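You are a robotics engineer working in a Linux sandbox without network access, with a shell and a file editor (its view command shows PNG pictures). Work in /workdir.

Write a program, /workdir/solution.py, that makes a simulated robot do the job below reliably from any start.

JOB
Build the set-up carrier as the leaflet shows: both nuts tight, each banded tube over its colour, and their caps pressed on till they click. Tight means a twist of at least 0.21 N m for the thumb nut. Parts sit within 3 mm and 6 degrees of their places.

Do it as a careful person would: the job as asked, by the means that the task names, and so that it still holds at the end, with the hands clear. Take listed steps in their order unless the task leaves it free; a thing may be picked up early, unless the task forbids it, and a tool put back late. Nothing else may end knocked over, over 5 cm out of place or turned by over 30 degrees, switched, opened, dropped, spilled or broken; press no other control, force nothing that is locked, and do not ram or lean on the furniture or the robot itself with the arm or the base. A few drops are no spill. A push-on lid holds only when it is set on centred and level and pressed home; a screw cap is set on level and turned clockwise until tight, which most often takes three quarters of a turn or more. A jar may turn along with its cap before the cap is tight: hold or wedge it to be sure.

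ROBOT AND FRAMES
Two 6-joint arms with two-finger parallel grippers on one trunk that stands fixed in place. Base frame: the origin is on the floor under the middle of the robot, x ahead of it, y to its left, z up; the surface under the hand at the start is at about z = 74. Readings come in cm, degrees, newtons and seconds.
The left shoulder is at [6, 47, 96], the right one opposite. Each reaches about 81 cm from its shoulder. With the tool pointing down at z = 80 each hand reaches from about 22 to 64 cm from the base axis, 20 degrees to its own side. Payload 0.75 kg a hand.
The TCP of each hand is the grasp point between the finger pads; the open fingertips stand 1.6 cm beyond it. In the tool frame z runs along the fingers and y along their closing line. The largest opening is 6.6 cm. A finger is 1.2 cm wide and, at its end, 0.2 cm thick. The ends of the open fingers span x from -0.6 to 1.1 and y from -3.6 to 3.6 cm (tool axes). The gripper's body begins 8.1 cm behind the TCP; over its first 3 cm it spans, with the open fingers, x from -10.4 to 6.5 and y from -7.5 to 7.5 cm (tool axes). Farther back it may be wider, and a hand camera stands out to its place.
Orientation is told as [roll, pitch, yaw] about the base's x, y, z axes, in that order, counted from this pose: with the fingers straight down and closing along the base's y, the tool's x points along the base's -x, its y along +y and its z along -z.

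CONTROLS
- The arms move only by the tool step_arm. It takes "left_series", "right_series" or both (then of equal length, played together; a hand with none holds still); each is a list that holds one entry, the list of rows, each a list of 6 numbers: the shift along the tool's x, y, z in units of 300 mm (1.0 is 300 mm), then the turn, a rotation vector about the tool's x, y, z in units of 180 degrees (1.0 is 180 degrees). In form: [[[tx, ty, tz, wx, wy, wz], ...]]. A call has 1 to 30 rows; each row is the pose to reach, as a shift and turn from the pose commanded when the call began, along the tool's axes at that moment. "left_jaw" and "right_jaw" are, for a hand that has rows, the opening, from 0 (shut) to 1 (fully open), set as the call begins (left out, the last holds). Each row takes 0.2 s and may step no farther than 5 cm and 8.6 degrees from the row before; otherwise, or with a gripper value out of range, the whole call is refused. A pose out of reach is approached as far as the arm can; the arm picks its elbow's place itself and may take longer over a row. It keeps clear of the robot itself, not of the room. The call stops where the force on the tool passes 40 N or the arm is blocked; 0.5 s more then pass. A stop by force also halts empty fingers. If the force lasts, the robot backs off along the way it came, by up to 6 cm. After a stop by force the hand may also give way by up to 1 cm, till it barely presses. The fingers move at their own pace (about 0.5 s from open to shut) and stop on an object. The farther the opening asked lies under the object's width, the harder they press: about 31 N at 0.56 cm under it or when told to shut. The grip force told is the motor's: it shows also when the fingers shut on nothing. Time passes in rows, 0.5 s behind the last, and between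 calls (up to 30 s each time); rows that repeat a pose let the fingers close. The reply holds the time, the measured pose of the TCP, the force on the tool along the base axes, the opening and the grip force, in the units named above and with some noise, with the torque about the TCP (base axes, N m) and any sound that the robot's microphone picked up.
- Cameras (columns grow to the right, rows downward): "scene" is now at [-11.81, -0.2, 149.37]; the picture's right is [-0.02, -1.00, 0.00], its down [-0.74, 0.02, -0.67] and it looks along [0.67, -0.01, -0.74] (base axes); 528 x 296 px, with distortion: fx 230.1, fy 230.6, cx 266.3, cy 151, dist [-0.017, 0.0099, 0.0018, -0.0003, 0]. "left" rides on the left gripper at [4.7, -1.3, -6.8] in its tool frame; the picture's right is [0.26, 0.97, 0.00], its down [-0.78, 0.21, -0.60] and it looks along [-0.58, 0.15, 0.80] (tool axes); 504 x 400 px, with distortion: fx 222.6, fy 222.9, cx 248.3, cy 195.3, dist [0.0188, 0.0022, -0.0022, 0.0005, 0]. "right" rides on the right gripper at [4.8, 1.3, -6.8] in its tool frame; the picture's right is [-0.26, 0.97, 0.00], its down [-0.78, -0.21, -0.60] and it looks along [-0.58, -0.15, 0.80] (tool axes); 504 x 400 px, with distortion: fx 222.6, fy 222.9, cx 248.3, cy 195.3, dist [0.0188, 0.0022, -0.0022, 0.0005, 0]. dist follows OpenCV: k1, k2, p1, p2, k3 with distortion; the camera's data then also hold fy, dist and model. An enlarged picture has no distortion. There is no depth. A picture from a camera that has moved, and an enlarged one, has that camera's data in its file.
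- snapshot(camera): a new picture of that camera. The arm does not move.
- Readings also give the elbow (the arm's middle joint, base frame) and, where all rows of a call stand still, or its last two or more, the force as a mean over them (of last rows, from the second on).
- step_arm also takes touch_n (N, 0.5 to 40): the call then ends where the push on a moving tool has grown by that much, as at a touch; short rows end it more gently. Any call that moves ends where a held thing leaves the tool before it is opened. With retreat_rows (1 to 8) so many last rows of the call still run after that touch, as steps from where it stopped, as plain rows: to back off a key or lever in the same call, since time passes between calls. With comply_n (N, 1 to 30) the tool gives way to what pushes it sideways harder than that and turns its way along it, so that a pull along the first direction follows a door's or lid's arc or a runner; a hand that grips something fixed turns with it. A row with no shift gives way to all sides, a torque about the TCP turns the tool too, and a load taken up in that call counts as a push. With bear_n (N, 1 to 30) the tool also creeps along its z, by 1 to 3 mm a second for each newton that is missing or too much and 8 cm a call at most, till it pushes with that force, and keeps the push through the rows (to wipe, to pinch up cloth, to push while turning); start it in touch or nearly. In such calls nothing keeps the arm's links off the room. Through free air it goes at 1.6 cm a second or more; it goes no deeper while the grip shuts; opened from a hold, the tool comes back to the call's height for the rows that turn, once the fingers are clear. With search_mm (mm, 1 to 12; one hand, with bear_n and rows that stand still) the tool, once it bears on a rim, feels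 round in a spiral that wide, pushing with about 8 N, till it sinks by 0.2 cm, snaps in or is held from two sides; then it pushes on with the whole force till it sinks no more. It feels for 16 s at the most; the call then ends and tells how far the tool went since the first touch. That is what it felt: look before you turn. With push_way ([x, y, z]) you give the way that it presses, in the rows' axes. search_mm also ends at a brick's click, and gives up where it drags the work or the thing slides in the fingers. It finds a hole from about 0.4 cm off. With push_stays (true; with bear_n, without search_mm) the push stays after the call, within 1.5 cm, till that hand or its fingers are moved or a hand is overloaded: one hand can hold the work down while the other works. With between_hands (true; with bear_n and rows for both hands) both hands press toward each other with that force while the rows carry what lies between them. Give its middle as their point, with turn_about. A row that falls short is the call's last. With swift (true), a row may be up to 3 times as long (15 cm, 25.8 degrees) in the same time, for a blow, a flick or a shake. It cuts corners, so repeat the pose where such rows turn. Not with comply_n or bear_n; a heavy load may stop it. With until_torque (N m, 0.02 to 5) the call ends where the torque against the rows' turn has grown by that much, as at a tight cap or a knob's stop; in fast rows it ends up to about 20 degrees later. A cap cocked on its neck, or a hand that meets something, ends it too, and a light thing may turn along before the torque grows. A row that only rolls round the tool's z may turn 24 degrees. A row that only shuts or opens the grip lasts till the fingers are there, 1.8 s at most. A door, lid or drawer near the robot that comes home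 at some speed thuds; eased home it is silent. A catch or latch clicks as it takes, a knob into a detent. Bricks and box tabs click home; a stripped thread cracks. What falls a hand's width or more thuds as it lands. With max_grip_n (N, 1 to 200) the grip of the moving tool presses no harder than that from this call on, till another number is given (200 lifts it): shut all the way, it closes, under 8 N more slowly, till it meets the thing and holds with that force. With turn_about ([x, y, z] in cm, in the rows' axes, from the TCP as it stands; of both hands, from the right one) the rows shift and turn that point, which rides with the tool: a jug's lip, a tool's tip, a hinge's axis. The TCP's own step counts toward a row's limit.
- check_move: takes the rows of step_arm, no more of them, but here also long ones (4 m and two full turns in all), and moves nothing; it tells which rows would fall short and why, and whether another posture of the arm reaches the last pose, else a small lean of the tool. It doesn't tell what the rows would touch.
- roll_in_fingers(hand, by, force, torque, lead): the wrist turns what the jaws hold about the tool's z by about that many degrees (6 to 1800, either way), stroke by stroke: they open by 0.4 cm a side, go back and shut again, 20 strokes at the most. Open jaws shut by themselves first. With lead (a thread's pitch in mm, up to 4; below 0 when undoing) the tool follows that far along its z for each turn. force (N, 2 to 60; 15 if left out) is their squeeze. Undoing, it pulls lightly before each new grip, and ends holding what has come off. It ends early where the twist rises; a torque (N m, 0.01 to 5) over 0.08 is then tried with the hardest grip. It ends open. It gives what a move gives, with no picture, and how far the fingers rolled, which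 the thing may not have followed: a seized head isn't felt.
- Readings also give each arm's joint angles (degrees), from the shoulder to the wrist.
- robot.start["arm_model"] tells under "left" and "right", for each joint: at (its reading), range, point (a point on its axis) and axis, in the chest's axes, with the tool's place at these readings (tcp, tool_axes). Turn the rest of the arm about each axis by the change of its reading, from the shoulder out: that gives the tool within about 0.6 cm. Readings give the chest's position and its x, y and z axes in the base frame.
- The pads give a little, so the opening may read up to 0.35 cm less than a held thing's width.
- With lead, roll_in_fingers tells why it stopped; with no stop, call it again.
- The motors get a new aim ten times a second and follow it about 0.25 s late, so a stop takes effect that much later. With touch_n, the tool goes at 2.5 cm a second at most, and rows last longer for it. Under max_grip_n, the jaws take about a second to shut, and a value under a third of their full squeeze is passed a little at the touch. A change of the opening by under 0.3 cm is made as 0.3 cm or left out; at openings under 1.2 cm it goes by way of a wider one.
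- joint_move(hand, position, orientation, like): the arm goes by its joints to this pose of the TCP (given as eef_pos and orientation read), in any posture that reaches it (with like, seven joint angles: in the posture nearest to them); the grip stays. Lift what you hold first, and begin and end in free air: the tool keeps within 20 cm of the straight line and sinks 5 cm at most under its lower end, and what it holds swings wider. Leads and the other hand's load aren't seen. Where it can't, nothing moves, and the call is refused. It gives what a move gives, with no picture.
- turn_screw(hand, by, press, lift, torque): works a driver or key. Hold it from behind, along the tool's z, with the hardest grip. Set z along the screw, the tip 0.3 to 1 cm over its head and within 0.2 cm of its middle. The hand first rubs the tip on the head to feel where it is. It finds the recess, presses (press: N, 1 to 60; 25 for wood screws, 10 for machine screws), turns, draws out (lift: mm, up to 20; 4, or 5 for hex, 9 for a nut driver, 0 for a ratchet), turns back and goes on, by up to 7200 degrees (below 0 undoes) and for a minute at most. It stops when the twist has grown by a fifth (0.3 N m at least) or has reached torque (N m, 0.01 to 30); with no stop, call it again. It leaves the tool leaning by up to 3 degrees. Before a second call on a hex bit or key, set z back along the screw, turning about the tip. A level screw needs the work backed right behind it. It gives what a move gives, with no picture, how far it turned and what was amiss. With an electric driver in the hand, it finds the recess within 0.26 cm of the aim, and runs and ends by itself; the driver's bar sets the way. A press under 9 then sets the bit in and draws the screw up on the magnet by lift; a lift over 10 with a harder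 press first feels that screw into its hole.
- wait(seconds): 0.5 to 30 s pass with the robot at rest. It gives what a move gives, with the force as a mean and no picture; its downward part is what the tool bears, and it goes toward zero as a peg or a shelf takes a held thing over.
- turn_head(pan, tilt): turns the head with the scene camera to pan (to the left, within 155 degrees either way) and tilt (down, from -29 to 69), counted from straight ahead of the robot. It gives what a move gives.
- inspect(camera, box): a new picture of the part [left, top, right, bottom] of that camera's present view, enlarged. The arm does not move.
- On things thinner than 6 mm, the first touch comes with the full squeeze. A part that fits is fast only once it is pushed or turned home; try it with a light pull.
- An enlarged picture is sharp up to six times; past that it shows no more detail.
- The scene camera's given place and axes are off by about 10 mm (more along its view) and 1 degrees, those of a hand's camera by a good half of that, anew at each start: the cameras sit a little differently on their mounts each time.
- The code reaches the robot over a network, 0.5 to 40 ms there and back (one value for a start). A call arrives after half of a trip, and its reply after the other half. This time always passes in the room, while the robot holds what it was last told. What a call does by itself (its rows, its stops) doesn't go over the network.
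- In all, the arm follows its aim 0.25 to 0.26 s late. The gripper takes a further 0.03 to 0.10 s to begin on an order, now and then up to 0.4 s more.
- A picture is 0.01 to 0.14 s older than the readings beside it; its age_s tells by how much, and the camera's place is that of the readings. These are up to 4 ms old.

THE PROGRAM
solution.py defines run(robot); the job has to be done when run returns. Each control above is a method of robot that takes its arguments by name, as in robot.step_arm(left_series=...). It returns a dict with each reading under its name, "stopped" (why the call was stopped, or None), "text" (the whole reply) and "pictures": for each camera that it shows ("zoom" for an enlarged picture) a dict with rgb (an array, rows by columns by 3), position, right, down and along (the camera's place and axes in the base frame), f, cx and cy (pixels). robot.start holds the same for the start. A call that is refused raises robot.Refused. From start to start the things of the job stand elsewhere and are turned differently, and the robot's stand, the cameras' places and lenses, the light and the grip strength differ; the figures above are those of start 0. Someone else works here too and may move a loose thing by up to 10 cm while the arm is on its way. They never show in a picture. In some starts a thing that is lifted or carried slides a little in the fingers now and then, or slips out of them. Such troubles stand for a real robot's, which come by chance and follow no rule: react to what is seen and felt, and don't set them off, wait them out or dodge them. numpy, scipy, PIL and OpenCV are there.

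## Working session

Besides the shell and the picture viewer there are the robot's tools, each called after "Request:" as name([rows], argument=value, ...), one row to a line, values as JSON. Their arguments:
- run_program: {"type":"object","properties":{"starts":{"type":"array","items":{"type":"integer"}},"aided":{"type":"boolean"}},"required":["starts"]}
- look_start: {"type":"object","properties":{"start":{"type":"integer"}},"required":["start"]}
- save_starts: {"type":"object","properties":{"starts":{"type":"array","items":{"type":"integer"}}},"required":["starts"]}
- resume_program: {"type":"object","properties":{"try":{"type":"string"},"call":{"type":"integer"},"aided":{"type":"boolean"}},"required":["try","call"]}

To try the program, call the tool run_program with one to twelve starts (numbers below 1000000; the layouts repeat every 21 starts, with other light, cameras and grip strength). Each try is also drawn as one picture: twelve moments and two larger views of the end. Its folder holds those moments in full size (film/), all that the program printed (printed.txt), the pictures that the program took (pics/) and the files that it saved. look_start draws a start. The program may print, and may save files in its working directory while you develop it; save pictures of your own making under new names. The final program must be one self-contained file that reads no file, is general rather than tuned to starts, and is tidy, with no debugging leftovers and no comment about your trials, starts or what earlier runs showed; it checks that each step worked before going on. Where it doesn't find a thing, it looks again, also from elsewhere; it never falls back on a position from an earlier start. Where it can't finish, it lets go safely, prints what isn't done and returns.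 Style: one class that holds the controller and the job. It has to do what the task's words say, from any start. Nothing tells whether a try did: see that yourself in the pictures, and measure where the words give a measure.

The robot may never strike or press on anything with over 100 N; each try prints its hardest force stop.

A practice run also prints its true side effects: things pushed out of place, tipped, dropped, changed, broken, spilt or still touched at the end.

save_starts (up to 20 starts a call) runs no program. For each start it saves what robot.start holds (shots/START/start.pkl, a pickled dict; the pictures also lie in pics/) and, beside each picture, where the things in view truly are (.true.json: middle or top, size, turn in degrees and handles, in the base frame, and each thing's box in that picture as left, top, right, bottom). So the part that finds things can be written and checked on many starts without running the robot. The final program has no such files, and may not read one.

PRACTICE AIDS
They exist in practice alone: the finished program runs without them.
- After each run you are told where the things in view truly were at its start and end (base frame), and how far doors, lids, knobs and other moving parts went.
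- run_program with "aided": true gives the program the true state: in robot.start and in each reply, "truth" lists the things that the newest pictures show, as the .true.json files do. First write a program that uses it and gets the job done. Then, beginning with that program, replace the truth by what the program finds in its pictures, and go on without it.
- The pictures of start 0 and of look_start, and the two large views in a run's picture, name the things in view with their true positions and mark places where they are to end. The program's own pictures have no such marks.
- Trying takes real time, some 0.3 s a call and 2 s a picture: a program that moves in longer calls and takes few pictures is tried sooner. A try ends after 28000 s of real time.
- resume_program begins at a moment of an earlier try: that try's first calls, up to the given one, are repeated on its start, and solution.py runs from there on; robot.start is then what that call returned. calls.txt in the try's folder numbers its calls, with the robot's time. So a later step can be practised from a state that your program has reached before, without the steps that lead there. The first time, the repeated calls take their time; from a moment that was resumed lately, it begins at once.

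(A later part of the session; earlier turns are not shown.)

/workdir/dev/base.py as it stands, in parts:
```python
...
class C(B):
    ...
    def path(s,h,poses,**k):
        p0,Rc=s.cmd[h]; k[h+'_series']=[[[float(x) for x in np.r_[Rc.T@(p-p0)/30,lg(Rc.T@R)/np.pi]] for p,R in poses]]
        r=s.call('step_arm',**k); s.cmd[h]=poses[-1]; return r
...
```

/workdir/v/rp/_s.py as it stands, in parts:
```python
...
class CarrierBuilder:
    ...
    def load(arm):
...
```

```bash
cd /workdir && ls runs/020_start105 && cat runs/020_start105/out.txt | cut -c1-220 | head -150
```

```text
calls.txt
film
film.png
log.pks
o0007_head.jpg
o0030_cup5.jpg
o0030_cup6.jpg
o0030_cup7.jpg
o0030_cup8.jpg
o0030_head.jpg
o0030_nut10.jpg
o0030_nut9.jpg
o0031_cap11.jpg
o0031_cap12.jpg
o0031_cap13.jpg
o0031_head.jpg
o0033_cup14.jpg
o0041_grip.jpg
o0044_grip.jpg
o0046_grip.jpg
o0052_grip.jpg
o0056_seated.jpg
o0059_cup14.jpg
o0068_grip.jpg
o0071_grip.jpg
o0073_grip.jpg
o0076_grip.jpg
o0080_seated.jpg
o0082_cup14.jpg
o0088_grip.jpg
o0091_grip.jpg
o0094_grip.jpg
o0099_grip.jpg
o0103_seated.jpg
o0105_cup14.jpg
o0112_grip.jpg
o0115_grip.jpg
o0118_grip.jpg
o0122_grip.jpg
o0126_seated.jpg
o0138_grip.jpg
o0140_grip.jpg
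o0142_grip.jpg
o0145_grip.jpg
o0153_grip.jpg
o0157_seated.jpg
o0160_nut14.jpg
o0166_grip.jpg
o0169_grip.jpg
o0171_grip.jpg
o0175_grip.jpg
o0179_seated.jpg
o0181_nut14.jpg
o0187_grip.jpg
o0190_grip.jpg
o0193_grip.jpg
o0199_grip.jpg
o0203_seated.jpg
out.txt
pics
printed.txt
solution.py
state103.pkl
state126.pkl
state157.pkl
state31.pkl
state56.pkl
state80.pkl
===== finding the kit 0 0.0
  head 7 0.87
  look 9 r 0.71/513 [-11.   -9.5  18.9] d [ 0.46 -2.17 -0.01] [ 0.65  0.49 -2.15]
  look 20 l 0.82/434 [-10.8   5.1  19.4] d [ 0.59 -1.79  0.28] [-3.03  3.99 -0.7 ]
  head 30 0.83
  head 31 0.86
  loose cup 1 [-3.22 32.93 -0.  ] ax[-0. -0.] t0 flat 0.82 0.81 ERR [0.08 0.03 0.05] true t0
  loose cup 1 [11.62 24.34 -0.9 ] ax[-0. -0.] t0 flat 0.86 0.8 ERR [ 1.02  0.24 -0.85] true t0
  loose cup 1 [ 8.99  4.1  -0.  ] ax[-0. -0.] t0 flat 0.85 0.82 ERR [0.09 0.   0.05] true t0
  loose cup 1 [ 4.59 33.35 -0.  ] ax[-0. -0.] t0 flat 0.85 0.81 ERR [0.09 0.05 0.05] true t0
  loose nut 1 [-22.09  19.68  -0.95] ax[-24.4  -7.7] t27 TILTED 0.85 0.83 ERR [ 0.17  0.17 -0.44] true t36
  loose nut 1 [-8.55 25.3  -0.  ] ax[-0. -0.] t0 flat 0.84 0.85 ERR [ 0.05  0.   -0.  ] true t0
  loose cap 1 [-19.89  -7.21  -0.  ] ax[-0.  0.] t0 flat 0.82 0.77 ERR [ 0.01 -0.01 -0.  ] true t0
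  loose cap 1 [ 12.   -35.58  -1.12] ax[ 11.9 -19.1] t23 TILTED 0.78 0.67 ERR [ 0.84 -0.31 -0.77] true t25
  loose cap 1 [12.21 -8.53 -0.59] ax[28.8  0.1] t30 TILTED 0.75 0.68 ERR [ 0.36 -0.03 -0.39] true t32
SAVED 31
[[0.17 0.3  0.54]
 [0.34 0.34 0.33]
 [0.2  0.5  0.29]
 [0.58 0.31 0.11]] [[0.18 0.31 0.51]
 [0.23 0.49 0.28]
 [0.34 0.34 0.32]
 [0.56 0.3  0.14]] [array([ -1.5, -23.5]), array([  6.5, -23.5]), array([ -1.5, -30.5]), array([  6.5, -30.5])] [('cup', '[-3.22 32.93 -0.  ] ax[-0. -0.] t0'), ('cup', '[11.62 24.34 -0.9 ] ax[-0. -0.] t0'), ('cup', '[ 8.
===== cup 4 31 55.3
 plan cup [-3.22 32.93 -0.  ] ax[-0. -0.] t0 -> left yaw-27 lean0 roll0 z3.80 st45.3 | yaw-48 lean-0 roll0 z3.80 st41.1 [-16.15  23.     0.  ] False 5.14 0.4
 plan cup [11.62 24.34 -0.9 ] ax[-0. -0.] t0 -> left yaw-28 lean16 roll0 z2.90 st56.5 | yaw-48 lean16 roll0 z3.80 st35.3 [-16.15  23.     0.  ] False 5.54 0.34
 plan cup [ 8.99  4.1  -0.  ] ax[-0. -0.] t0 -> right yaw41 lean29 roll-0 z3.80 st58.9 | yaw36 lean29 roll0 z5.60 st43.6 [ 0.  -9.3  1.8] True 1.87 0.19
 plan cup [ 4.59 33.35 -0.  ] ax[-0. -0.] t0 -> left yaw-23 lean0 roll0 z3.80 st52.2 | yaw-48 lean-0 roll0 z3.80 st41.1 [-16.15  23.     0.  ] False 5.14 0.37
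 plan cup [ 8.99  4.1  -0.  ] ax[-0. -0.] t0 -> right yaw41 lean29 roll-0 z3.80 st58.9 | yaw36 lean29 roll0 z5.60 st43.6 [ 0.  -9.3  1.8] True 1.87 0.18
  loose cup 1 [ 8.97  4.15 -0.  ] ax[-0. -0.] t0 flat 0.84 0.76 ERR [0.07 0.05 0.05] true t0
 plan cup [ 8.97  4.15 -0.  ] ax[-0. -0.] t0 -> right yaw41 lean29 roll-0 z3.80 st58.9 | yaw36 lean29 roll0 z5.60 st43.6 [ 0.  -9.3  1.8] True 1.88 0.18
  grip 41 True 0.78 0.63 o 3.82 in [ 1.86 -0.08  4.2 ] d [-0.1  -0.08  0.  ] [ 0.44  0.81 -0.24] sp [0.01 0.01 0.01] [9.04 4.17 0.04] ax[-0.4 -0.3] t1 ERR [ 0.12  0.06 -0.01] true t0
  grip 44 True 0.78 0.63 o 3.82 in [ 1.87 -0.08  4.21] d [0.01 0.   0.  ] [-0.08  0.    0.05] sp [0.02 0.01 0.01] [ 0.03 -9.32  3.89] ax[-0.2 -0.1] t0 ERR [ 0.02 -0.02  0.04] true t0
  grip 46 True 0.78 0.61 o 3.82 in [ 1.87 -0.08  4.21] d [-0.01  0.01  0.  ] [ 0.09 -0.04 -0.05] sp [0.02 0.01 0.01] [-0.04 -9.28  3.15] ax[ 0.1 -0.2] t0 ERR [0.07 0.01 0.  ] true t0
  lower (0.16 0.13 0.78|2) (0.26 0.21 0.64|6) (0.05 0.06 0.95|-5) (0.06 0.03 0.29|2) (0.06 0.02 0.18|2)
   end 51 t 89.3 [-0.31 -9.52  6.57] F [-2.7 -2.   1.7] [0.04, -0.08, 0.03] o 3.82 32.8 [ 0.06 -9.28  1.98] ax[-0.7 -0.4] t1
  grip 52 True 0.8 0.66 o 3.82 in [ 1.88 -0.09  4.21] d [ 0.02 -0.01 -0.  ] [-0.41  0.09  0.23] sp [0.02 0.01 0.01] [ 0.05 -9.29  1.99] ax[-0.3 -0. ] t0 ERR [0.03 0.01 0.04] true t0
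 SEATED 56 cup True [ 0.06 -9.29  1.78] ax[-0.3 -0.1] t0 0.86 0.76 ERR [0.04 0.01 0.03] true t0
SAVED 56
===== cup 3 56 94.0
 plan cup [-3.22 32.93 -0.  ] ax[-0. -0.] t0 -> left yaw-57 lean39 roll0 z3.80 st34.2 | yaw-53 lean39 roll0 z5.60 st58.1 [ 0.  -3.1  1.8] True 2.93 0.23
 plan cup [11.62 24.34 -0.9 ] ax[-0. -0.] t0 -> left yaw-13 lean39 roll0 z2.90 st49.5 | yaw-53 lean39 roll0 z5.60 st58.1 [ 0.  -3.1  1.8] True 2.73 0.18
 plan cup [ 4.59 33.35 -0.  ] ax[-0. -0.] t0 -> left yaw22 lean39 roll0 z3.80 st43.5 | yaw-53 lean39 roll0 z5.60 st58.1 [ 0.  -3.1  1.8] True 3.19 0.21
 plan cup [11.62 24.34 -0.9 ] ax[-0. -0.] t0 -> left yaw-13 lean39 roll0 z2.90 st49.5 | yaw-53 lean39 roll0 z5.60 st58.1 [ 0.  -3.1  1.8] True 2.73 0.18
  loose cup 1 [10.72 24.11 -0.  ] ax[-0. -0.] t0 flat 0.83 0.71 ERR [0.12 0.01 0.05] true t0
 plan cup [10.72 24.11 -0.  ] ax[-0. -0.] t0 -> left yaw-14 lean39 roll0 z3.80 st48.8 | yaw-53 lean39 roll0 z5.60 st58.1 [ 0.  -3.1  1.8] True 2.72 0.18
  grip 68 True 0.76 0.6 o 3.84 in [2.8  0.11 3.99] d [-0.26  0.11 -0.01] [ 0.43 -1.19 -0.33] sp [0.01 0.01 0.01] [10.87 24.15  0.17] ax[-0.7 -0.5] t1 ERR [0.04 0.03 0.02] true t1
  grip 71 True 0.77 0.59 o 3.84 in [2.81 0.11 3.98] d [ 0.01 -0.   -0.01] [ 0.07 -0.06 -0.06] sp [0.01 0.01 0.01] [-0.23 -2.82  3.61] ax[ 0.2 -0.3] t0 ERR [-0.03  0.07  0.06] true t1
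  grip 73 True 0.77 0.6 o 3.84 in [2.81 0.1  3.98] d [-0. -0. -0.] [ 0.01  0.03 -0.01] sp [0.01 0.01 0.01] [-0.05 -3.04  3.04] ax[ 0.3 -0.3] t0 ERR [-0.04  0.04 -0.01] true t1
  lower (0.03 0.19 0.61|1) (0.04 0.05 0.03|2)
   end 75 t 120.5 [-0.13 -2.87  6.69] F [-10.   13.9   2.1] [-0.02, -0.06, -0.08] o 3.84 32.2 [ 0.04 -3.05  1.83] ax[-0.2 -0.4] t0
  grip 76 True 0.74 0.6 o 3.84 in [2.76 0.11 4.02] d [-0.05  0.    0.04] [ 0.71 -0.05 -0.55] sp [0.01 0.01 0.01] [ 0.07 -3.14  1.82] ax[-0.8  0.3] t1 ERR [ 0.03 -0.02 -0.03] true t0
 SEATED 80 cup True [ 0.05 -3.12  1.83] ax[-0.4  0.2] t0 0.88 0.78 ERR [ 0.03 -0.01  0.08] true t0
SAVED 80
===== cup 2 80 124.4
 plan cup [-3.22 32.93 -0.  ] ax[-0. -0.] t0 -> left yaw-27 lean23 roll0 z3.80 st37.0 | yaw-49 lean23 roll0 z5.60 st58.5 [0.  3.1 1.8] True 1.22 0.24
 plan cup [ 4.59 33.35 -0.  ] ax[-0. -0.] t0 -> left yaw-23 lean23 roll0 z3.80 st43.9 | yaw-49 lean23 roll0 z5.60 st58.5 [0.  3.1 1.8] True 1.23 0.22
 plan cup [-3.22 32.93 -0.  ] ax[-0. -0.] t0 -> left yaw-27 lean23 roll0 z3.80 st37.0 | yaw-49 lean23 roll0 z5.60 st58.5 [0.  3.1 1.8] True 1.22 0.24
  loose cup 1 [-3.26 32.95 -0.  ] ax[-0.  0.] t0 flat 0.88 0.8 ERR [0.04 0.05 0.05] true t0
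 plan cup [-3.26 32.95 -0.  ] ax[-0.  0.] t0 -> left yaw-27 lean23 roll0 z3.80 st36.9 | yaw-49 lean23 roll0 z5.60 st58.5 [0.  3.1 1.8] True 1.21 0.23
  grip 88 True 0.82 0.68 o 3.86 in [1.77 0.01 4.43] d [-0.04  0.01 -0.06] [ 0.3   0.24 -0.12] sp [0.01 0.01 0.01] [-3.26 32.99  0.07] ax[-0.3  0.1] t0 ERR [0.02 0.1  0.02] true t0
  grip 91 True 0.83 0.69 o 3.86 in [1.79 0.   4.42] d [ 0.02 -0.   -0.01] [-0.04  0.    0.02] sp [0.01 0.01 0.01] [-0.18  3.16  4.3 ] ax[-0.3  0.2] t0 ERR [ 0.   -0.03 -0.05] true t0
  grip 94 True 0.82 0.67 o 3.86 in [1.79 0.   4.42] d [ 0. -0. -0.] [ 0.01  0.03 -0.  ] sp [0.01 0.01 0.01] [-0.03  3.07  3.03] ax[-0.2  0. ] t0 ERR [ 0.06 -0.03 -0.02] true t0
  lower (0.09 -0.24 1.00|2) (0.02 0.00 0.41|-3) (0.01 -0.01 0.20|0) (0.02 0.00 0.12|2)
   end 98 t 145.2 [-0.03  3.13  6.69] F [-2.   2.2  2.4] [0.1, 0.06, 0.14] o 3.86 33.1 [0.02 3.1  1.92] ax[-0.2  0.3] t0
  grip 99 True 0.81 0.67 o 3.86 in [1.79 0.   4.42] d [-0.  0.  0.] [-0.06  0.02  0.02] sp [0.01 0.01 0.01] [0.03 3.1  1.92] ax[-0.1  0.3] t0 ERR [ 0.03  0.01 -0.03] true t0
 SEATED 103 cup True [0.05 3.07 1.72] ax[-0.5  0.1] t1 0.88 0.8 ERR [ 0.02 -0.03 -0.03] true t0
SAVED 103
===== cup 1 103 149.3
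 plan cup [ 4.59 33.35 -0.  ] ax[-0. -0.] t0 -> left yaw-23 lean16 roll0 z3.80 st46.3 | yaw-46 lean16 roll0 z5.60 st56.4 [0.  9.3 1.8] True 0.41 0.22
 plan cup [ 4.59 33.35 -0.  ] ax[-0. -0.] t0 -> left yaw-23 lean16 roll0 z3.80 st46.3 | yaw-46 lean16 roll0 z5.60 st56.4 [0.  9.3 1.8] True 0.41 0.23
  loose cup 1 [ 4.51 33.3  -0.  ] ax[-0. -0.] t0 flat 0.84 0.74 ERR [ 0.01 -0.    0.05] true t0
 plan cup [ 4.51 33.3  -0.  ] ax[-0. -0.] t0 -> left yaw-23 lean16 roll0 z3.80 st46.3 | yaw-46 lean16 roll0 z5.60 st56.4 [0.  9.3 1.8] True 0.41 0.22
  grip 112 True 0.81 0.68 o 3.84 in [1.36 0.02 4.55] d [-0.07  0.02 -0.04] [ 0.65 -0.02 -0.18] sp [0.01 0.01 0.01] [ 4.58 33.26  0.06] ax[-0.7  0.1] t1 ERR [ 0.04 -0.04  0.01] true t0
  grip 115 True 0.81 0.67 o 3.84 in [1.38 0.01 4.54] d [ 0.02 -0.01 -0.01] [-0.13  0.05  0.03] sp [0.01 0.01 0.01] [-0.2   9.34  3.92] ax[ 0.1 -0.1] t0 ERR [ 0.01  0.03 -0.03] true t1
  grip 118 True 0.81 0.67 o 3.84 in [1.38 0.01 4.54] d [ 0. -0. -0.] [-0.    0.01  0.  ] sp [0.01 0.01 0.01] [-0.07  9.23  3.02] ax[ 0.4 -0.4] t1 ERR [ 0.05  0.01 -0.03] true t1
  lower (0.10 -0.14 0.73|-2) (0.05 0.08 0.23|1) (0.10 0.02 0.15|2)
   end 121 t 169.0 [0.16 9.24 6.69] F [ 1.5 -0.9  2.4] [0.12, 0.1, -0.11] o 3.84 33.5 [0.1  9.32 1.95] ax[-0.3  0.2] t0
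  grip 122 True 0.81 0.67 o 3.84 in [1.37 0.02 4.55] d [-0.01  0.01  0.01] [ 0.05 -0.05 -0.01] sp [0.01 0.01 0.01] [0.11 9.3  1.95] ax[-0.3  0.2] t0 ERR [0.09 0.01 0.  ] true t0
 SEATED 126 cup True [0.08 9.3  1.74] ax[-0.4 -0.2] t0 0.88 0.81 ERR [ 0.06 -0.01 -0.01] true t0
SAVED 126
===== keeper plate 126 173.1
  settle 133 False 4 [-0.03 -0.22  0.17] -> [0.14 0.11 0.23] [ 0.4  -0.05  0.28]
  grip 138 True 0.77 0.77 o 5.54 in [ 0.4  -0.02  0.88] d [ 0.05 -0.01 -0.  ] [ 0.    0.22 -0.  ] sp [0.01 0.01 0.01] [-13.48  -0.05   1.37] ax[-0.2  0. ] t0 ERR [ 0.02 -0.05 -0.03] true t0
  grip 140 True 0.76 0.76 o 5.54 in [ 0.4  -0.02  0.89] d [-0. -0.  0.] [ 0.26  0.06 -0.04] sp [0.01 0.01 0.01] [-13.67  -0.25   2.93] ax[0.1 0.3] t0 ERR [ 0.03  0.05 -0.07] true t1
  grip 142 True 0.85 0.85 o 5.54 in [ 0.41 -0.01  0.87] d [ 0.01  0.01 -0.01] [-0.17 -0.44  0.03] sp [0.01 0.01 0.01] [-0.05 -0.24  8.82] ax[0.6 0.3] t1 ERR [-0.05  0.07  0.02] true t1
  grip 145 True 0.82 0.82 o 5.54 in [ 0.4  -0.01  0.88] d [-0.  0.  0.] [ 0.01  0.08 -0.  ] sp [0.01 0.01 0.01] [-0.04 -0.04  7.65] ax[-0.2 -0.1] t0 ERR [-0.04  0.06  0.05] true t0
  lower (-0.01 -0.02 4.36|-0) (0.10 0.07 3.81|1) (0.07 0.05 3.37|2) (0.01 -0.03 2.40|1) (-0.01 0.13 1.62|1) (-0.07 0.01 0.67|1) (-0.08 -0.05 -0.04|1)
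   end 152 t 205.0 [-0.09  0.21  3.54] F [-13.2 -10.5   1.4] [0.05, 0.01, -0.1] o 5.54 33.1 [-0.08 -0.05  2.61] ax[0.2 0.1] t0
  grip 153 True 0.76 0.76 o 5.54 in [0.41 0.01 0.88] d [0.01 0.02 0.  ] [-0.53  0.12  0.09] sp [0.01 0.01 0.03] [-0.06 -0.08  2.59] ax[0.  0.6] t1 ERR [ 0.04  0.03 -0.01] true t0
 SEATED 157 plate True [-0.04 -0.09  2.65] ax[-0.4 -0. ] t0 0.89 0.89 ERR [-0.04  0.01  0.05] true t0
SAVED 157
===== nut 1 157 209.9
 plan nut [-22.09  19.68  -0.95] ax[-24.4  -7.7] t27 -> left yaw-177 lean-3 roll-7 z0.12 st41.3 | yaw-41 lean23 roll0 z4.45 st49.5 [ 0.   15.5   3.25] True 6.38 0.32
 plan nut [-8.55 25.3  -0.  ] ax[-0. -0.] t0 -> left yaw-39 lean8 roll0 z1.00 st41.9 | yaw-41 lean8 roll0 z4.25 st54.9 [ 0.   15.5   3.25] True 2.25 0.35
 plan nut [-8.55 25.3  -0.  ] ax[-0. -0.] t0 -> left yaw-39 lean8 roll0 z1.00 st41.9 | yaw-41 lean8 roll0 z4.25 st54.9 [ 0.   15.5   3.25] True 2.25 0.35
  loose nut 1 [-8.55 25.3  -0.  ] ax[-0.  0.] t0 flat 0.85 0.85 ERR [ 0.05  0.   -0.  ] true t0
 plan nut [-8.55 25.3  -0.  ] ax[-0.  0.] t0 -> left yaw-39 lean8 roll-0 z1.00 st41.9 | yaw-41 lean8 roll0 z4.25 st54.9 [ 0.   15.5   3.25] True 2.25 0.33
  grip 166 True 0.87 0.86 o 2.69 in [0.31 0.02 2.01] d [0.01 0.02 0.05] [ 0.28  0.12 -0.04] sp [0.07 0.03 0.07] [-8.55 25.38 -0.06] ax[-0.2  0.2] t0 ERR [ 0.04 -0.02 -0.06] true t1
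  grip 169 True 0.87 0.82 o 2.69 in [0.29 0.03 2.03] d [-0.02  0.01  0.03] [ 0.2   0.02 -0.02] sp [0.06 0.04 0.07] [ 0.01 15.38  6.6 ] ax[0.1 0.1] t0 ERR [ 0.11 -0.02 -0.1 ] true t1
  grip 171 True 0.87 0.82 o 2.69 in [0.26 0.04 2.06] d [-0.03  0.01  0.03] [ 0.36  0.   -0.04] sp [0.06 0.03 0.07] [ 0.02 15.38  5.41] ax[ 0.5 -0.3] t1 ERR [ 0.12 -0.03 -0.09] true t2
  lower (0.13 -0.10 1.67|-3) (0.07 -0.02 1.13|-3) (0.09 -0.01 1.05|0)
   end 174 t 233.3 [ 0.06 15.46  6.38] F [-6.2  6.8  0.1] [-0.09, -0.15, 0.05] o 2.69 33.3 [ 0.09 15.49  4.3 ] ax[-0.4  0.4] t1
  grip 175 True 0.87 0.84 o 2.69 in [0.25 0.05 2.08] d [-0.01  0.01  0.02] [-0.01  0.01  0.  ] sp [0.06 0.03 0.07] [ 0.1  15.5   4.27] ax[-0.4  0.3] t0 ERR [ 0.09 -0.1  -0.13] true t1
 SEATED 179 nut False [ 0.29 15.38  3.4 ] ax[-0.6  0.3] t1 0.87 0.86 ERR [ 0.29 -0.12 -0.5 ] true t0
 plan nut [ 0.29 15.38  3.4 ] ax[-0.6  0.3] t1 -> left yaw-41 lean9 roll0 z4.40 st54.9 | yaw-41 lean8 roll0 z4.25 st54.9 [ 0.   15.5   3.25] True 2.03 0.32
  loose nut 1 [ 0.32 15.38  3.25] ax[-0.  0.] t0 flat 0.83 0.81 ERR [ 0.32 -0.12 -0.65] true t0
 plan nut [ 0.32 15.38  3.25] ax[-0.  0.] t0 -> left yaw-41 lean8 roll0 z4.25 st55.2 | yaw-41 lean8 roll0 z4.25 st54.9 [ 0.   15.5   3.25] True 2.35 0.32
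  grip 187 True 0.89 0.84 o 2.69 in [0.26 0.03 1.23] d [ 0.09  0.03 -0.6 ] [ 2.25  0.21 -0.24] sp [0.07 0.04 0.06] [ 0.18 15.38  3.83] ax[-1.3  2. ] t2 ERR [ 0.16 -0.09 -0.07] true t0
  grip 190 True 0.87 0.8 o 2.69 in [0.28 0.04 1.25] d [0.02 0.01 0.02] [ 0.54 -0.18 -0.04] sp [0.06 0.03 0.06] [-0.01 15.57  6.56] ax[-0.4 -0. ] t0 ERR [ 0.18 -0.03 -0.14] true t2
  grip 193 True 0.86 0.81 o 2.69 in [0.29 0.04 1.24] d [ 0.01  0.   -0.01] [ 0.03 -0.19 -0.  ] sp [0.06 0.03 0.06] [-0.03 15.46  5.33] ax[ 0.  -0.3] t0 ERR [ 0.17 -0.04 -0.17] true t2
  lower (0.05 -0.11 1.63|3) (0.10 -0.15 1.62|8) (-0.10 0.10 1.74|-4) (-0.13 -0.00 1.09|2) (-0.15 -0.02 0.80|1)
   end 198 t 253.1 [-0.02 15.33  5.31] F [-9.7  7.3  0.9] [-0.06, -0.1, 0.1] o 2.69 32.9 [-0.15 15.48  4.05] ax[0.2 0.1] t0
  grip 199 True 0.9 0.85 o 2.69 in [0.29 0.05 1.24] d [-0.    0.01  0.  ] [-0.04 -0.06  0.  ] sp [0.06 0.03 0.06] [-0.14 15.48  4.04] ax[0.2 0.1] t0 ERR [ 0.16 -0.11 -0.16] true t2
 SEATED 203 nut True [-0.25 15.53  3.91] ax[-0.9 -0.2] t1 0.88 0.9 ERR [0.04 0.03 0.01] true t0
 strokes left 25 6.0 [4, -176]
  stroke 210 5 (180.0, False) 0.3 [-0.07, 0.04, 0.15] [-16.3, 13.9, 3.9] 2.69
Traceback (most recent call last):
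  File "solution.py", line 1640, in run
    try: main(d)
         ~~~~^^^
  File "solution.py", line 1650, in main
    P('=====',name,d.n,d.reading['t']); step(); d.done.append(name); d.save()
                                        ~~~~^^
  File "solution.py", line 1490, in place_nut
    self.tighten(self.bring("nut", goal, self.fit_nut), goal)
    ~~~~~~~~~~~~^^^^^^^^^^^^^^^^^^^^^^^^^^^^^^^^^^^^^^^^^^^^^
  File "solution.py", line 1484, in tighten
    above, firm = max(above - NUT_PITCH * angle / 360, 0), (firm + 1) * reached
                              ^^^^^^^^^
NameError: name 'NUT_PITCH' is not defined

real 537.93 cpu 35.34 calls 210
```

```bash
cd /workdir && cat > lg.py <<'EOF'
import pickle,sys,numpy as np
def read(run):
    f=open(f'/workdir/runs/{run}/log.pks','rb'); out=[]
    while True:
        try: out.append(pickle.load(f))
        except EOFError: return out
EOF
python3 - <<'EOF'
from lg import *
for run in ('020_start105','020_start107'):
    L=read(run); last=None
    for n,c,k,r in L:
        for t in r.get('truth') or []:
            if 'carrier' in t['name']:
                v=(tuple(t['centre']),t.get('turn'),t.get('tilt'))
                if v!=last: print(run,n,c,{a:b for a,b in t.items() if a!='box'})
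                last=v
EOF
for s in 107 108 111 115 117 118 119; do echo == $s; grep -A200 "nut 1 [0-9]* [0-9]" runs/020_start$s/out.txt | grep -E "SEATED|stroke|lower|#" | cut -c1-200; done
```

```text
020_start105 1 step_arm {'name': 'carrier kit board', 'centre': [44.0, -6.0, 75.5], 'size': [70.0, 33.0, 3.1], 'yaw': -90.0, 'tilt': 0, 'foot_top_z': [74.0, 77.1]}
020_start105 1 step_arm {'name': 'set-up carrier', 'centre': [49.0, -6.0, 77.4], 'size': [35.0, 7.2, 5.0], 'yaw': -90.0, 'tilt': 0, 'foot_top_z': [74.9, 79.9]}
020_start105 8 step_arm {'name': 'carrier kit board', 'centre': [44.0, -6.0, 75.5], 'size': [70.0, 33.0, 3.1], 'yaw': -90.0, 'tilt': 0, 'foot_top_z': [74.0, 77.1]}
020_start105 16 step_arm {'name': 'set-up carrier', 'centre': [49.0, -6.0, 77.4], 'size': [35.0, 7.2, 5.0], 'yaw': -90.0, 'tilt': 0, 'foot_top_z': [74.9, 79.9]}
020_start105 19 step_arm {'name': 'carrier kit board', 'centre': [44.0, -6.0, 75.5], 'size': [70.0, 33.0, 3.1], 'yaw': -90.0, 'tilt': 0, 'foot_top_z': [74.0, 77.1]}
020_start105 21 step_arm {'name': 'set-up carrier', 'centre': [49.0, -6.0, 77.4], 'size': [35.0, 7.2, 5.0], 'yaw': -90.0, 'tilt': 0, 'foot_top_z': [74.9, 79.9]}
020_start105 23 step_arm {'name': 'carrier kit board', 'centre': [44.0, -6.0, 75.5], 'size': [70.0, 33.0, 3.1], 'yaw': -90.0, 'tilt': 0, 'foot_top_z': [74.0, 77.1]}
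020_start105 27 step_arm {'name': 'set-up carrier', 'centre': [49.0, -6.0, 77.4], 'size': [35.0, 7.2, 5.0], 'yaw': -90.0, 'tilt': 0, 'foot_top_z': [74.9, 79.9]}
020_start105 128 step_arm {'name': 'carrier kit board', 'centre': [44.0, -6.0, 75.5], 'size': [70.0, 33.0, 3.1], 'yaw': -90.0, 'tilt': 0, 'foot_top_z': [74.0, 77.1]}
020_start105 141 step_arm {'name': 'set-up carrier', 'centre': [49.0, -6.0, 77.4], 'size': [35.0, 7.2, 5.0], 'yaw': -90.0, 'tilt': 0, 'foot_top_z': [74.9, 79.9]}
020_start105 159 step_arm {'name': 'carrier kit board', 'centre': [44.0, -6.0, 75.5], 'size': [70.0, 33.0, 3.1], 'yaw': -90.0, 'tilt': 0, 'foot_top_z': [74.0, 77.1]}
020_start105 168 step_arm {'name': 'set-up carrier', 'centre': [49.0, -6.0, 77.4], 'size': [35.0, 7.2, 5.0], 'yaw': -90.0, 'tilt': 0, 'foot_top_z': [74.9, 79.9]}
020_start105 188 step_arm {'name': 'set-up carrier', 'centre': [48.8, -6.0, 77.4], 'size': [35.0, 7.2, 5.0], 'yaw': -89.0, 'tilt': 0, 'foot_top_z': [74.9, 79.9]}
020_start105 0 start {'name': 'carrier kit board', 'centre': [44.0, -6.0, 75.5], 'size': [70.0, 33.0, 3.1], 'yaw': -90.0, 'tilt': 0, 'foot_top_z': [74.0, 77.1]}
020_start105 0 start {'name': 'set-up carrier', 'centre': [49.0, -6.0, 77.4], 'size': [35.0, 7.2, 5.0], 'yaw': -90.0, 'tilt': 0, 'foot_top_z': [74.9, 79.9]}
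020_start107 1 step_arm {'name': 'carrier kit board', 'centre': [49.0, -6.0, 75.5], 'size': [70.0, 33.0, 3.1], 'yaw': -90.0, 'tilt': 0, 'foot_top_z': [74.0, 77.1]}
020_start107 17 step_arm {'name': 'set-up carrier', 'centre': [54.0, -6.0, 77.4], 'size': [35.0, 7.2, 5.0], 'yaw': -90.0, 'tilt': 0, 'foot_top_z': [74.9, 79.9]}
020_start107 20 step_arm {'name': 'carrier kit board', 'centre': [49.0, -6.0, 75.5], 'size': [70.0, 33.0, 3.1], 'yaw': -90.0, 'tilt': 0, 'foot_top_z': [74.0, 77.1]}
020_start107 22 step_arm {'name': 'set-up carrier', 'centre': [54.0, -6.0, 77.4], 'size': [35.0, 7.2, 5.0], 'yaw': -90.0, 'tilt': 0, 'foot_top_z': [74.9, 79.9]}
020_start107 24 step_arm {'name': 'carrier kit board', 'centre': [49.0, -6.0, 75.5], 'size': [70.0, 33.0, 3.1], 'yaw': -90.0, 'tilt': 0, 'foot_top_z': [74.0, 77.1]}
020_start107 28 step_arm {'name': 'set-up carrier', 'centre': [54.0, -6.0, 77.4], 'size': [35.0, 7.2, 5.0], 'yaw': -90.0, 'tilt': 0, 'foot_top_z': [74.9, 79.9]}
020_start107 42 step_arm {'name': 'carrier kit board', 'centre': [49.0, -6.0, 75.5], 'size': [70.0, 33.0, 3.1], 'yaw': -90.0, 'tilt': 0, 'foot_top_z': [74.0, 77.1]}
020_start107 64 step_arm {'name': 'set-up carrier', 'centre': [54.0, -6.0, 77.4], 'size': [35.0, 7.2, 5.0], 'yaw': -90.0, 'tilt': 0, 'foot_top_z': [74.9, 79.9]}
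020_start107 154 step_arm {'name': 'carrier kit board', 'centre': [49.0, -6.0, 75.5], 'size': [70.0, 33.0, 3.1], 'yaw': -90.0, 'tilt': 0, 'foot_top_z': [74.0, 77.1]}
020_start107 163 step_arm {'name': 'set-up carrier', 'centre': [54.0, -6.0, 77.4], 'size': [35.0, 7.2, 5.0], 'yaw': -90.0, 'tilt': 0, 'foot_top_z': [74.9, 79.9]}
020_start107 181 step_arm {'name': 'carrier kit board', 'centre': [49.0, -6.0, 75.5], 'size': [70.0, 33.0, 3.1], 'yaw': -90.0, 'tilt': 0, 'foot_top_z': [74.0, 77.1]}
020_start107 190 step_arm {'name': 'set-up carrier', 'centre': [54.0, -6.0, 77.4], 'size': [35.0, 7.2, 5.0], 'yaw': -90.0, 'tilt': 0, 'foot_top_z': [74.9, 79.9]}
020_start107 212 step_arm {'name': 'set-up carrier', 'centre': [53.8, -6.0, 77.4], 'size': [35.0, 7.2, 5.0], 'yaw': -89.0, 'tilt': 0, 'foot_top_z': [74.9, 79.9]}
020_start107 0 start {'name': 'carrier kit board', 'centre': [49.0, -6.0, 75.5], 'size': [70.0, 33.0, 3.1], 'yaw': -90.0, 'tilt': 0, 'foot_top_z': [74.0, 77.1]}
== 107
  lower (-0.04 -0.03 1.56|2) (-0.01 -0.02 0.93|2) (0.02 -0.05 0.73|3)
 SEATED 204 nut False [ 0.35 15.32  3.42] ax[-0.7  0.4] t1 0.87 0.85 ERR [ 0.34  4.83 -0.48] true t0
  lower (0.03 0.07 1.68|1) (0.24 -0.11 1.66|7) (-0.11 0.08 1.86|-4) (0.20 -0.13 1.65|7) (-0.09 0.06 1.82|-4) (0.02 -0.04 1.63|8) (-0.23 0.23 1.84|-4) (-0.24 0.14 1.65|8) (-0.28 0.18 1.65|0) (0.12 -0.0
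  lower (0.01 -0.09 1.56|-4) (0.01 -0.10 1.55|10) (-0.20 0.06 1.51|-1) (-0.08 -0.06 1.48|5) (-0.20 0.07 1.53|-0) (0.01 -0.01 1.54|6) (-0.11 0.14 1.54|0) (0.21 -0.15 1.55|4) (0.06 -0.03 2.11|-3) (0.05 
  lower (-0.06 0.12 1.68|2) (0.24 -0.23 1.68|5) (0.05 0.07 2.09|-4) (0.05 0.02 1.68|7) (-0.12 0.12 1.87|-5) (0.12 -0.09 1.66|4) (-0.06 0.09 2.09|-4) (0.09 -0.03 1.66|8) (-0.20 0.20 1.91|-4) (-0.04 0.0
 SEATED 267 nut True [-0.3  15.51  3.92] ax[-0.7  0.1] t1 0.89 0.91 ERR [0.09 5.02 0.02] true t0
 strokes left 16 12.0 [14, -98]
  stroke 274 5 (112.5, False) 0.61 [0.11, -0.03, 0.08] [-3.5, 1.3, 0.9] 2.81
== 108
  lower (0.22 -0.06 1.74|2) (0.13 -0.05 1.33|2) (0.09 -0.04 0.92|2) (0.04 -0.03 0.79|-4)
 SEATED 213 nut True [ 0.05 15.5   3.96] ax[-0.6 -0.1] t1 0.87 0.9 ERR [0.04 0.   0.06] true t0
 strokes left 25 0.0 [128, -52]
  stroke 220 5 (180.0, False) 0.66 [0.15, 0.12, 0.12] [8.2, -6.0, -0.7] 2.87
== 111
  lower (0.07 -0.02 1.43|0) (0.14 -0.06 0.95|3) (0.10 -0.04 0.63|-6)
 SEATED 180 nut True [ 0.23 15.44  3.37] ax[-0.2  0.2] t0 0.86 0.86 ERR [ 0.23 -0.06 -0.53] true t0
 strokes left 25 6.0 [6, -174]
  stroke 187 5 (180.0, False) 0.63 [-0.09, -0.14, 0.12] [-17.7, 8.2, 1.0] 2.9
== 115
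  lower (0.13 -0.19 1.75|4) (0.26 -0.26 1.63|6) (-0.12 0.01 1.90|-4) (0.16 -0.01 1.20|3) (0.14 -0.01 1.00|3)
 SEATED 202 nut True [ 0.3  15.49  3.37] ax[-0.6 -0. ] t1 0.86 0.84 ERR [ 0.29 -0.01 -0.53] true t0
 strokes left 25 0.0 [135, -45]
  stroke 209 5 (180.0, False) 0.67 [-0.15, 0.13, 0.12] [-3.6, 1.5, -3.8] 2.87
== 117
  lower (0.20 -0.20 1.75|4) (0.25 -0.23 1.74|5) (-0.07 0.13 2.08|-4) (0.07 0.06 1.37|3) (0.02 0.03 1.01|3) (0.01 0.01 0.72|0)
 SEATED 197 nut True [ 0.04 15.51  3.98] ax[-0.7 -0.5] t1 0.87 0.91 ERR [0.03 0.   0.08] true t0
 strokes left 25 6.0 [4, -176]
  stroke 206 7 (180.0, False) 0.69 [-0.27, -0.05, 0.11] [-14.1, 10.1, 2.0] 2.9
== 118
  lower (-0.13 -0.02 1.79|-0) (0.05 -0.03 1.23|0) (0.07 -0.02 0.71|3)
 SEATED 188 nut True [ 0.24 15.38  3.35] ax[-0.2  0.1] t0 0.86 0.84 ERR [-4.76 -0.12 -0.55] true t0
 strokes left 25 0.0 [135, -45]
  stroke 196 5 (180.0, False) 0.65 [0.06, -0.09, 0.1] [9.1, -4.9, -3.6] 2.69
== 119
  lower (0.06 0.01 1.76|1) (0.05 0.05 1.19|1) (0.09 0.04 0.70|2)
 SEATED 183 nut True [ 0.04 15.56  3.97] ax[-0.3  0.4] t1 0.86 0.91 ERR [0.03 0.07 0.07] true t0
 strokes left 25 6.0 [4, -176]
  stroke 191 6 (180.0, False) 0.68 [0.22, 0.04, 0.12] [-5.9, 4.9, 3.0] 2.7
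```

```bash
cd /workdir && ls runs | tr '\n' ' '; cat runs/020_start105/printed.txt | cut -c1-300; python3 - <<'EOF'
from lg import *
import glob,os
for run in sorted(os.listdir('runs')):
    if run<'012': continue
    p=f'runs/{run}'
    if os.path.exists(p+'/log.pks'): L=read(run)
    elif os.path.exists(p+'/log.pkl'):
        x=pickle.load(open(p+'/log.pkl','rb'))
        x=x[1] if isinstance(x,tuple) else x
        if isinstance(x,dict): x=x.get('log',[])
        L=[(i,*e) for i,e in enumerate(x)]
    else: continue
    last=None
    for n,c,k,r in L:
        for t in r.get('truth') or []:
            if 'set-up carrier' in t['name'] and n:
                v=(tuple(t['centre']),t.get('yaw'),t.get('tilt'))
                if v!=last: print(run,n,c,v)
                last=v
EOF
```

```text
002_start1 004_start0 005_start0 006_start13 006_start14 006_start2 006_start6 007_start0 008_start0 009_start0 009_start13 009_start14 009_start6 010_start0 010_start6 011_start0 011_start6 012_start14 012_start4 012_start6 013_start4 014_start4 015_start4 016_start4 017_start4 018_start4 019_start4 020_start105 020_start107 020_start108 020_start111 020_start115 020_start117 020_start118 020_start119                 ~~~~^^
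  File "solution.py", line 1490, in place_nut
    self.tighten(self.bring("nut", goal, self.fit_nut), goal)
    ~~~~~~~~~~~~^^^^^^^^^^^^^^^^^^^^^^^^^^^^^^^^^^^^^^^^^^^^^
  File "solution.py", line 1484, in tighten
    above, firm = max(above - NUT_PITCH * angle / 360, 0), (firm + 1) * reached
                              ^^^^^^^^^
NameError: name 'NUT_PITCH' is not defined

012_start14 9 step_arm ((49.0, -6.0, 77.4), -90.0, 0)
012_start4 21 step_arm ((54.0, -1.0, 77.4), -90.0, 0)
012_start6 21 step_arm ((59.0, 9.0, 77.4), -90.0, 0)
013_start4 2 step_arm ((54.0, -1.0, 77.4), -90.0, 0)
014_start4 1 step_arm ((54.0, -1.0, 77.4), -90.0, 0)
015_start4 1 step_arm ((54.0, -1.0, 77.4), -90.0, 0)
016_start4 1 wait ((54.0, -1.0, 77.4), -90.0, 0)
017_start4 1 wait ((54.0, -1.0, 77.4), -90.0, 0)
018_start4 1 wait ((54.0, -1.0, 77.4), -90.0, 0)
020_start105 1 step_arm ((49.0, -6.0, 77.4), -90.0, 0)
020_start105 188 step_arm ((48.8, -6.0, 77.4), -89.0, 0)
020_start107 17 step_arm ((54.0, -6.0, 77.4), -90.0, 0)
020_start107 212 step_arm ((53.8, -6.0, 77.4), -89.0, 0)
020_start108 16 step_arm ((49.0, -1.0, 77.4), -90.0, 0)
020_start111 21 step_arm ((59.0, 9.0, 77.4), -90.0, 0)
020_start115 10 step_arm ((54.0, 4.0, 77.4), -90.0, 0)
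020_start117 16 step_arm ((54.0, -1.0, 77.4), -90.0, 0)
020_start118 32 step_arm ((54.0, 4.0, 77.4), -90.0, 0)
020_start119 16 step_arm ((49.0, -6.0, 77.4), -90.0, 0)
```

View /workdir/runs/020_start107/o0267_seated.jpg

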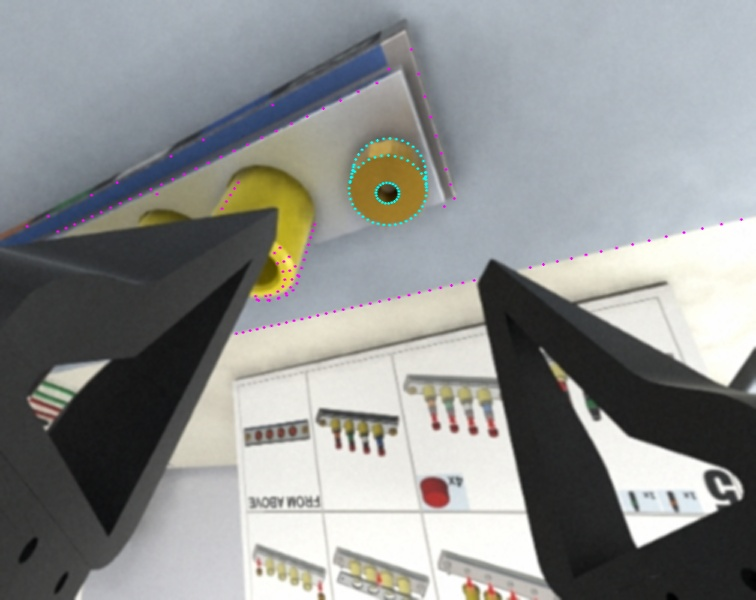

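```bash
cd /workdir && python3 - <<'EOF'
from lg import *
import os
L=read('020_start108')
print([ (t['name'],t['centre']) for t in L[-1][3]['truth']])
print(L[-1][3].keys())
print(L[40][3]['text'])
EOF
for s in 107 108 111 115 117 118 119; do echo == $s; grep -E "#|LOST|False \[|grip [0-9]+ False|look|settle" runs/020_start$s/out.txt | cut -c1-160; grep -A9 "SAVED" runs/020_start$s/out.txt | head -9 | tail -8| cut -c1-200 | tr '\n' ' ' | cut -c1-330; echo; done
```

```text
[('short yellow cup', [59.1, 17.0, 77.6]), ('short yellow cup', [47.9, 28.1, 77.6]), ('short yellow cup', [42.0, 20.9, 77.6]), ('short yellow cup', [29.6, 22.9, 77.6]), ('keeper plate', [35.5, -1.0, 76.6]), ('blue-banded master tube', [47.5, -24.5, 80.4]), ('white-banded master tube', [55.5, -24.5, 80.4]), ('green-banded master tube', [47.5, -31.5, 80.4]), ('orange-banded master tube', [55.5, -31.5, 80.4]), ('thumb nut', [26.8, 10.5, 75.3]), ('thumb nut', [29.1, 15.3, 75.7]), ('small red cap', [61.0, -6.3, 75.4]), ('small red cap', [27.8, -31.4, 75.6]), ('small red cap', [55.6, -4.3, 75.6]), ('small red cap', [29.5, -9.9, 75.6]), ('carrier kit board', [44.0, -1.0, 75.5])]
dict_keys(['stopped', 'text', 't', 'left_eef_pos', 'left_orientation', 'left_wrist_force', 'left_wrist_torque', 'left_opening', 'left_grasp_force', 'left_joint angles', 'left_elbow', 'right_eef_pos', 'right_orientation', 'right_wrist_force', 'right_wrist_torque', 'right_opening', 'right_grasp_force', 'right_joint angles', 'right_elbow', 'chest position', 'chest axes', 'head pan, tilt', 'truth', 'pictures', 'arm_model'])
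taken
== 107
  look 10 r 0.84/344 [-10.8  -4.7  18.6] d [ 0.46  2.28 -0.24] [-2.95 -0.94  0.59]
  look 21 l 0.71/539 [-11.1   9.5  18.9] d [ 0.13  2.59 -0.12] [-1.28  1.37  1.41]
  settle 60 False 4 [0.04 0.05 0.46] -> [0.06 0.15 0.25] [ 0.87 -0.13 -0.33]
  look 65 r 0.80/239 [-0.3 -9.4  9.1] d [ 0.22 -0.08  0.19] [-0.16 -0.47 -0.2 ]
 SEATED 204 nut False [ 0.35 15.32  3.42] ax[-0.7  0.4] t1 0.87 0.85 ERR [ 0.34  4.83 -0.48] true t0
  look 269 l 0.77/217 [ 0.4 15.7  7.4] d [ 0.24  0.08 -0.03] [-0.43  0.4  -0.49]
[[0.16 0.29 0.55]  [0.32 0.33 0.35]  [0.2  0.49 0.31]  [0.55 0.31 0.14]] [[0.17 0.31 0.53]  [0.22 0.48 0.3 ]  [0.33 0.33 0.34]  [0.54 0.31 0.15]] [array([ -1.5, -23.5]), array([  6.5, -23.5]), array([ -1.5, -30.5]), array([  6.5, -30.5])] [('cup', '[ 9.52 13.32 -0.  ] ax[-0. -0.] t0'), ('cup', '[ 0.89 24.83 -0.  ] ax[-0. -0.] ==

== 108
  look 9 r 0.83/516 [-10.9  -7.4  18.8] d [ 0.23 -0.2   0.15] [ 3.31  0.3  -1.44]
  look 21 l 0.85/436 [-10.3   6.4  18.5] d [ 0.83 -0.81 -0.1 ] [ 2.19 -1.99 -2.58]
[[0.19 0.29 0.51]  [0.36 0.33 0.32]  [0.22 0.49 0.29]  [0.59 0.29 0.12]] [[0.2  0.3  0.51]  [0.26 0.46 0.28]  [0.36 0.33 0.31]  [0.58 0.29 0.13]] [array([ -1.5, -23.5]), array([  6.5, -23.5]), array([ -1.5, -30.5]), array([  6.5, -30.5])] [('cup', '[10.21 18.02 -0.  ] ax[-0. -0.] t0'), ('cup', '[-19.35  23.92  -0.  ] ax[-0. - ==

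== 111
  look 9 r 0.75/509 [-15.7 -10.1  18.8] d [-0.81  1.05 -0.09] [ 1.41 -1.43  1.28]
  look 20 l 0.75/440 [-11.7   7.9  18.6] d [-0.31  1.12 -0.03] [-2.79  3.31  3.01]
  look 22 l 0.76/486 [-7.2 14.9 18.1] d [-0.06 -0.24 -0.09] [0.36 0.14 0.06]
[[0.18 0.3  0.52]  [0.35 0.33 0.32]  [0.21 0.51 0.28]  [0.59 0.3  0.11]] [[0.19 0.31 0.51]  [0.22 0.49 0.28]  [0.35 0.33 0.31]  [0.59 0.3  0.11]] [array([ -1.5, -23.5]), array([  6.5, -23.5]), array([ -1.5, -30.5]), array([  6.5, -30.5])] [('cup', '[-6.43 23.55 -0.  ] ax[-0. -0.] t0'), ('cup', '[13.18 30.59 -0.72] ax[14.1 -0. ==

== 115
  look 9 r 0.75/470 [-9.9 -7.6 18.7] d [ 1.61 -0.77 -0.14] [-0.62  2.2   3.21]
  look 20 l 0.78/413 [-9.8  6.4 18.6] d [ 1.62 -0.35 -0.13] [ 1.17 -1.68 -2.74]
[[0.17 0.3  0.54]  [0.34 0.34 0.32]  [0.2  0.51 0.29]  [0.58 0.31 0.11]] [[0.18 0.32 0.51]  [0.22 0.49 0.29]  [0.35 0.34 0.31]  [0.57 0.32 0.11]] [array([ -1.5, -23.5]), array([  6.5, -23.5]), array([ -1.5, -30.5]), array([  6.5, -30.5])] [('cup', '[-6.63 32.46 -0.  ] ax[-0. -0.] t0'), ('cup', '[ 9.61 13.35 -0.  ] ax[-0. -0.] ==

== 117
  look 20 l 0.86/446 [-11.2   7.   18.4] d [ 0.06 -0.29 -0.17] [ 1.53 -1.34 -2.74]
[[0.17 0.29 0.54]  [0.33 0.34 0.34]  [0.2  0.49 0.3 ]  [0.56 0.31 0.13]] [[0.17 0.3  0.53]  [0.21 0.49 0.3 ]  [0.33 0.33 0.33]  [0.57 0.3  0.13]] [array([ -1.5, -23.5]), array([  6.5, -23.5]), array([ -1.5, -30.5]), array([  6.5, -30.5])] [('cup', '[-2.94 23.55 -0.  ] ax[-0. -0.] t0'), ('cup', '[ 9.21 18.96 -0.  ] ax[-0. -0.] ==

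== 118
  look 9 r 0.74/556 [-14.   -5.3  18.6] d [-2.69  1.61 -0.18] [ 0.44  3.17 -1.43]
  look 20 l 0.70/589 [-14.1   9.2  18.7] d [-2.9   2.15 -0.09] [-0.16  0.1   2.98]
[[0.19 0.29 0.52]  [0.35 0.33 0.32]  [0.21 0.5  0.29]  [0.59 0.3  0.12]] [[0.18 0.31 0.51]  [0.25 0.47 0.28]  [0.35 0.33 0.32]  [0.57 0.31 0.12]] [array([ -1.5, -23.5]), array([  6.5, -23.5]), array([ -1.5, -30.5]), array([  6.5, -30.5])] [('cup', '[-22.19  24.28  -0.67] ax[-14.9  -0.2] t15'), ('cup', '[ 9.42 -0.28 -0.  ] ax[ ==

== 119
  look 9 r 0.86/371 [-10.7  -5.5  18.5] d [ 0.67  1.22 -0.21] [-3.23 -1.63  3.24]
  look 20 l 0.76/528 [-10.7   8.3  18.5] d [ 0.69  1.6  -0.24] [ 3.63 -2.15  0.19]
  look 22 l 0.79/457 [-6.3 15.5 17.5] d [ 0.2  -0.15 -0.04] [ 0.07  0.11 -0.01]
  look 33 r 0.88/214 [-21.9  13.3  11.5] d [-0.16 -0.11 -0.24] [-0.28  0.19  0.01]
  settle 137 False 4 [-0.19  0.06 -0.15] -> [0.19 0.13 0.12] [ 0.59  0.17 -0.55]
[[0.17 0.29 0.55]  [0.34 0.33 0.34]  [0.2  0.5  0.3 ]  [0.57 0.3  0.13]] [[0.18 0.3  0.52]  [0.23 0.48 0.3 ]  [0.34 0.33 0.33]  [0.56 0.31 0.13]] [array([ -1.5, -23.5]), array([  6.5, -23.5]), array([ -1.5, -30.5]), array([  6.5, -30.5])] [('cup', '[-11.83  32.63  -0.  ] ax[-0. -0.] t0'), ('cup', '[-2.93 23.53 -0.  ] ax[-0. - ==
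```

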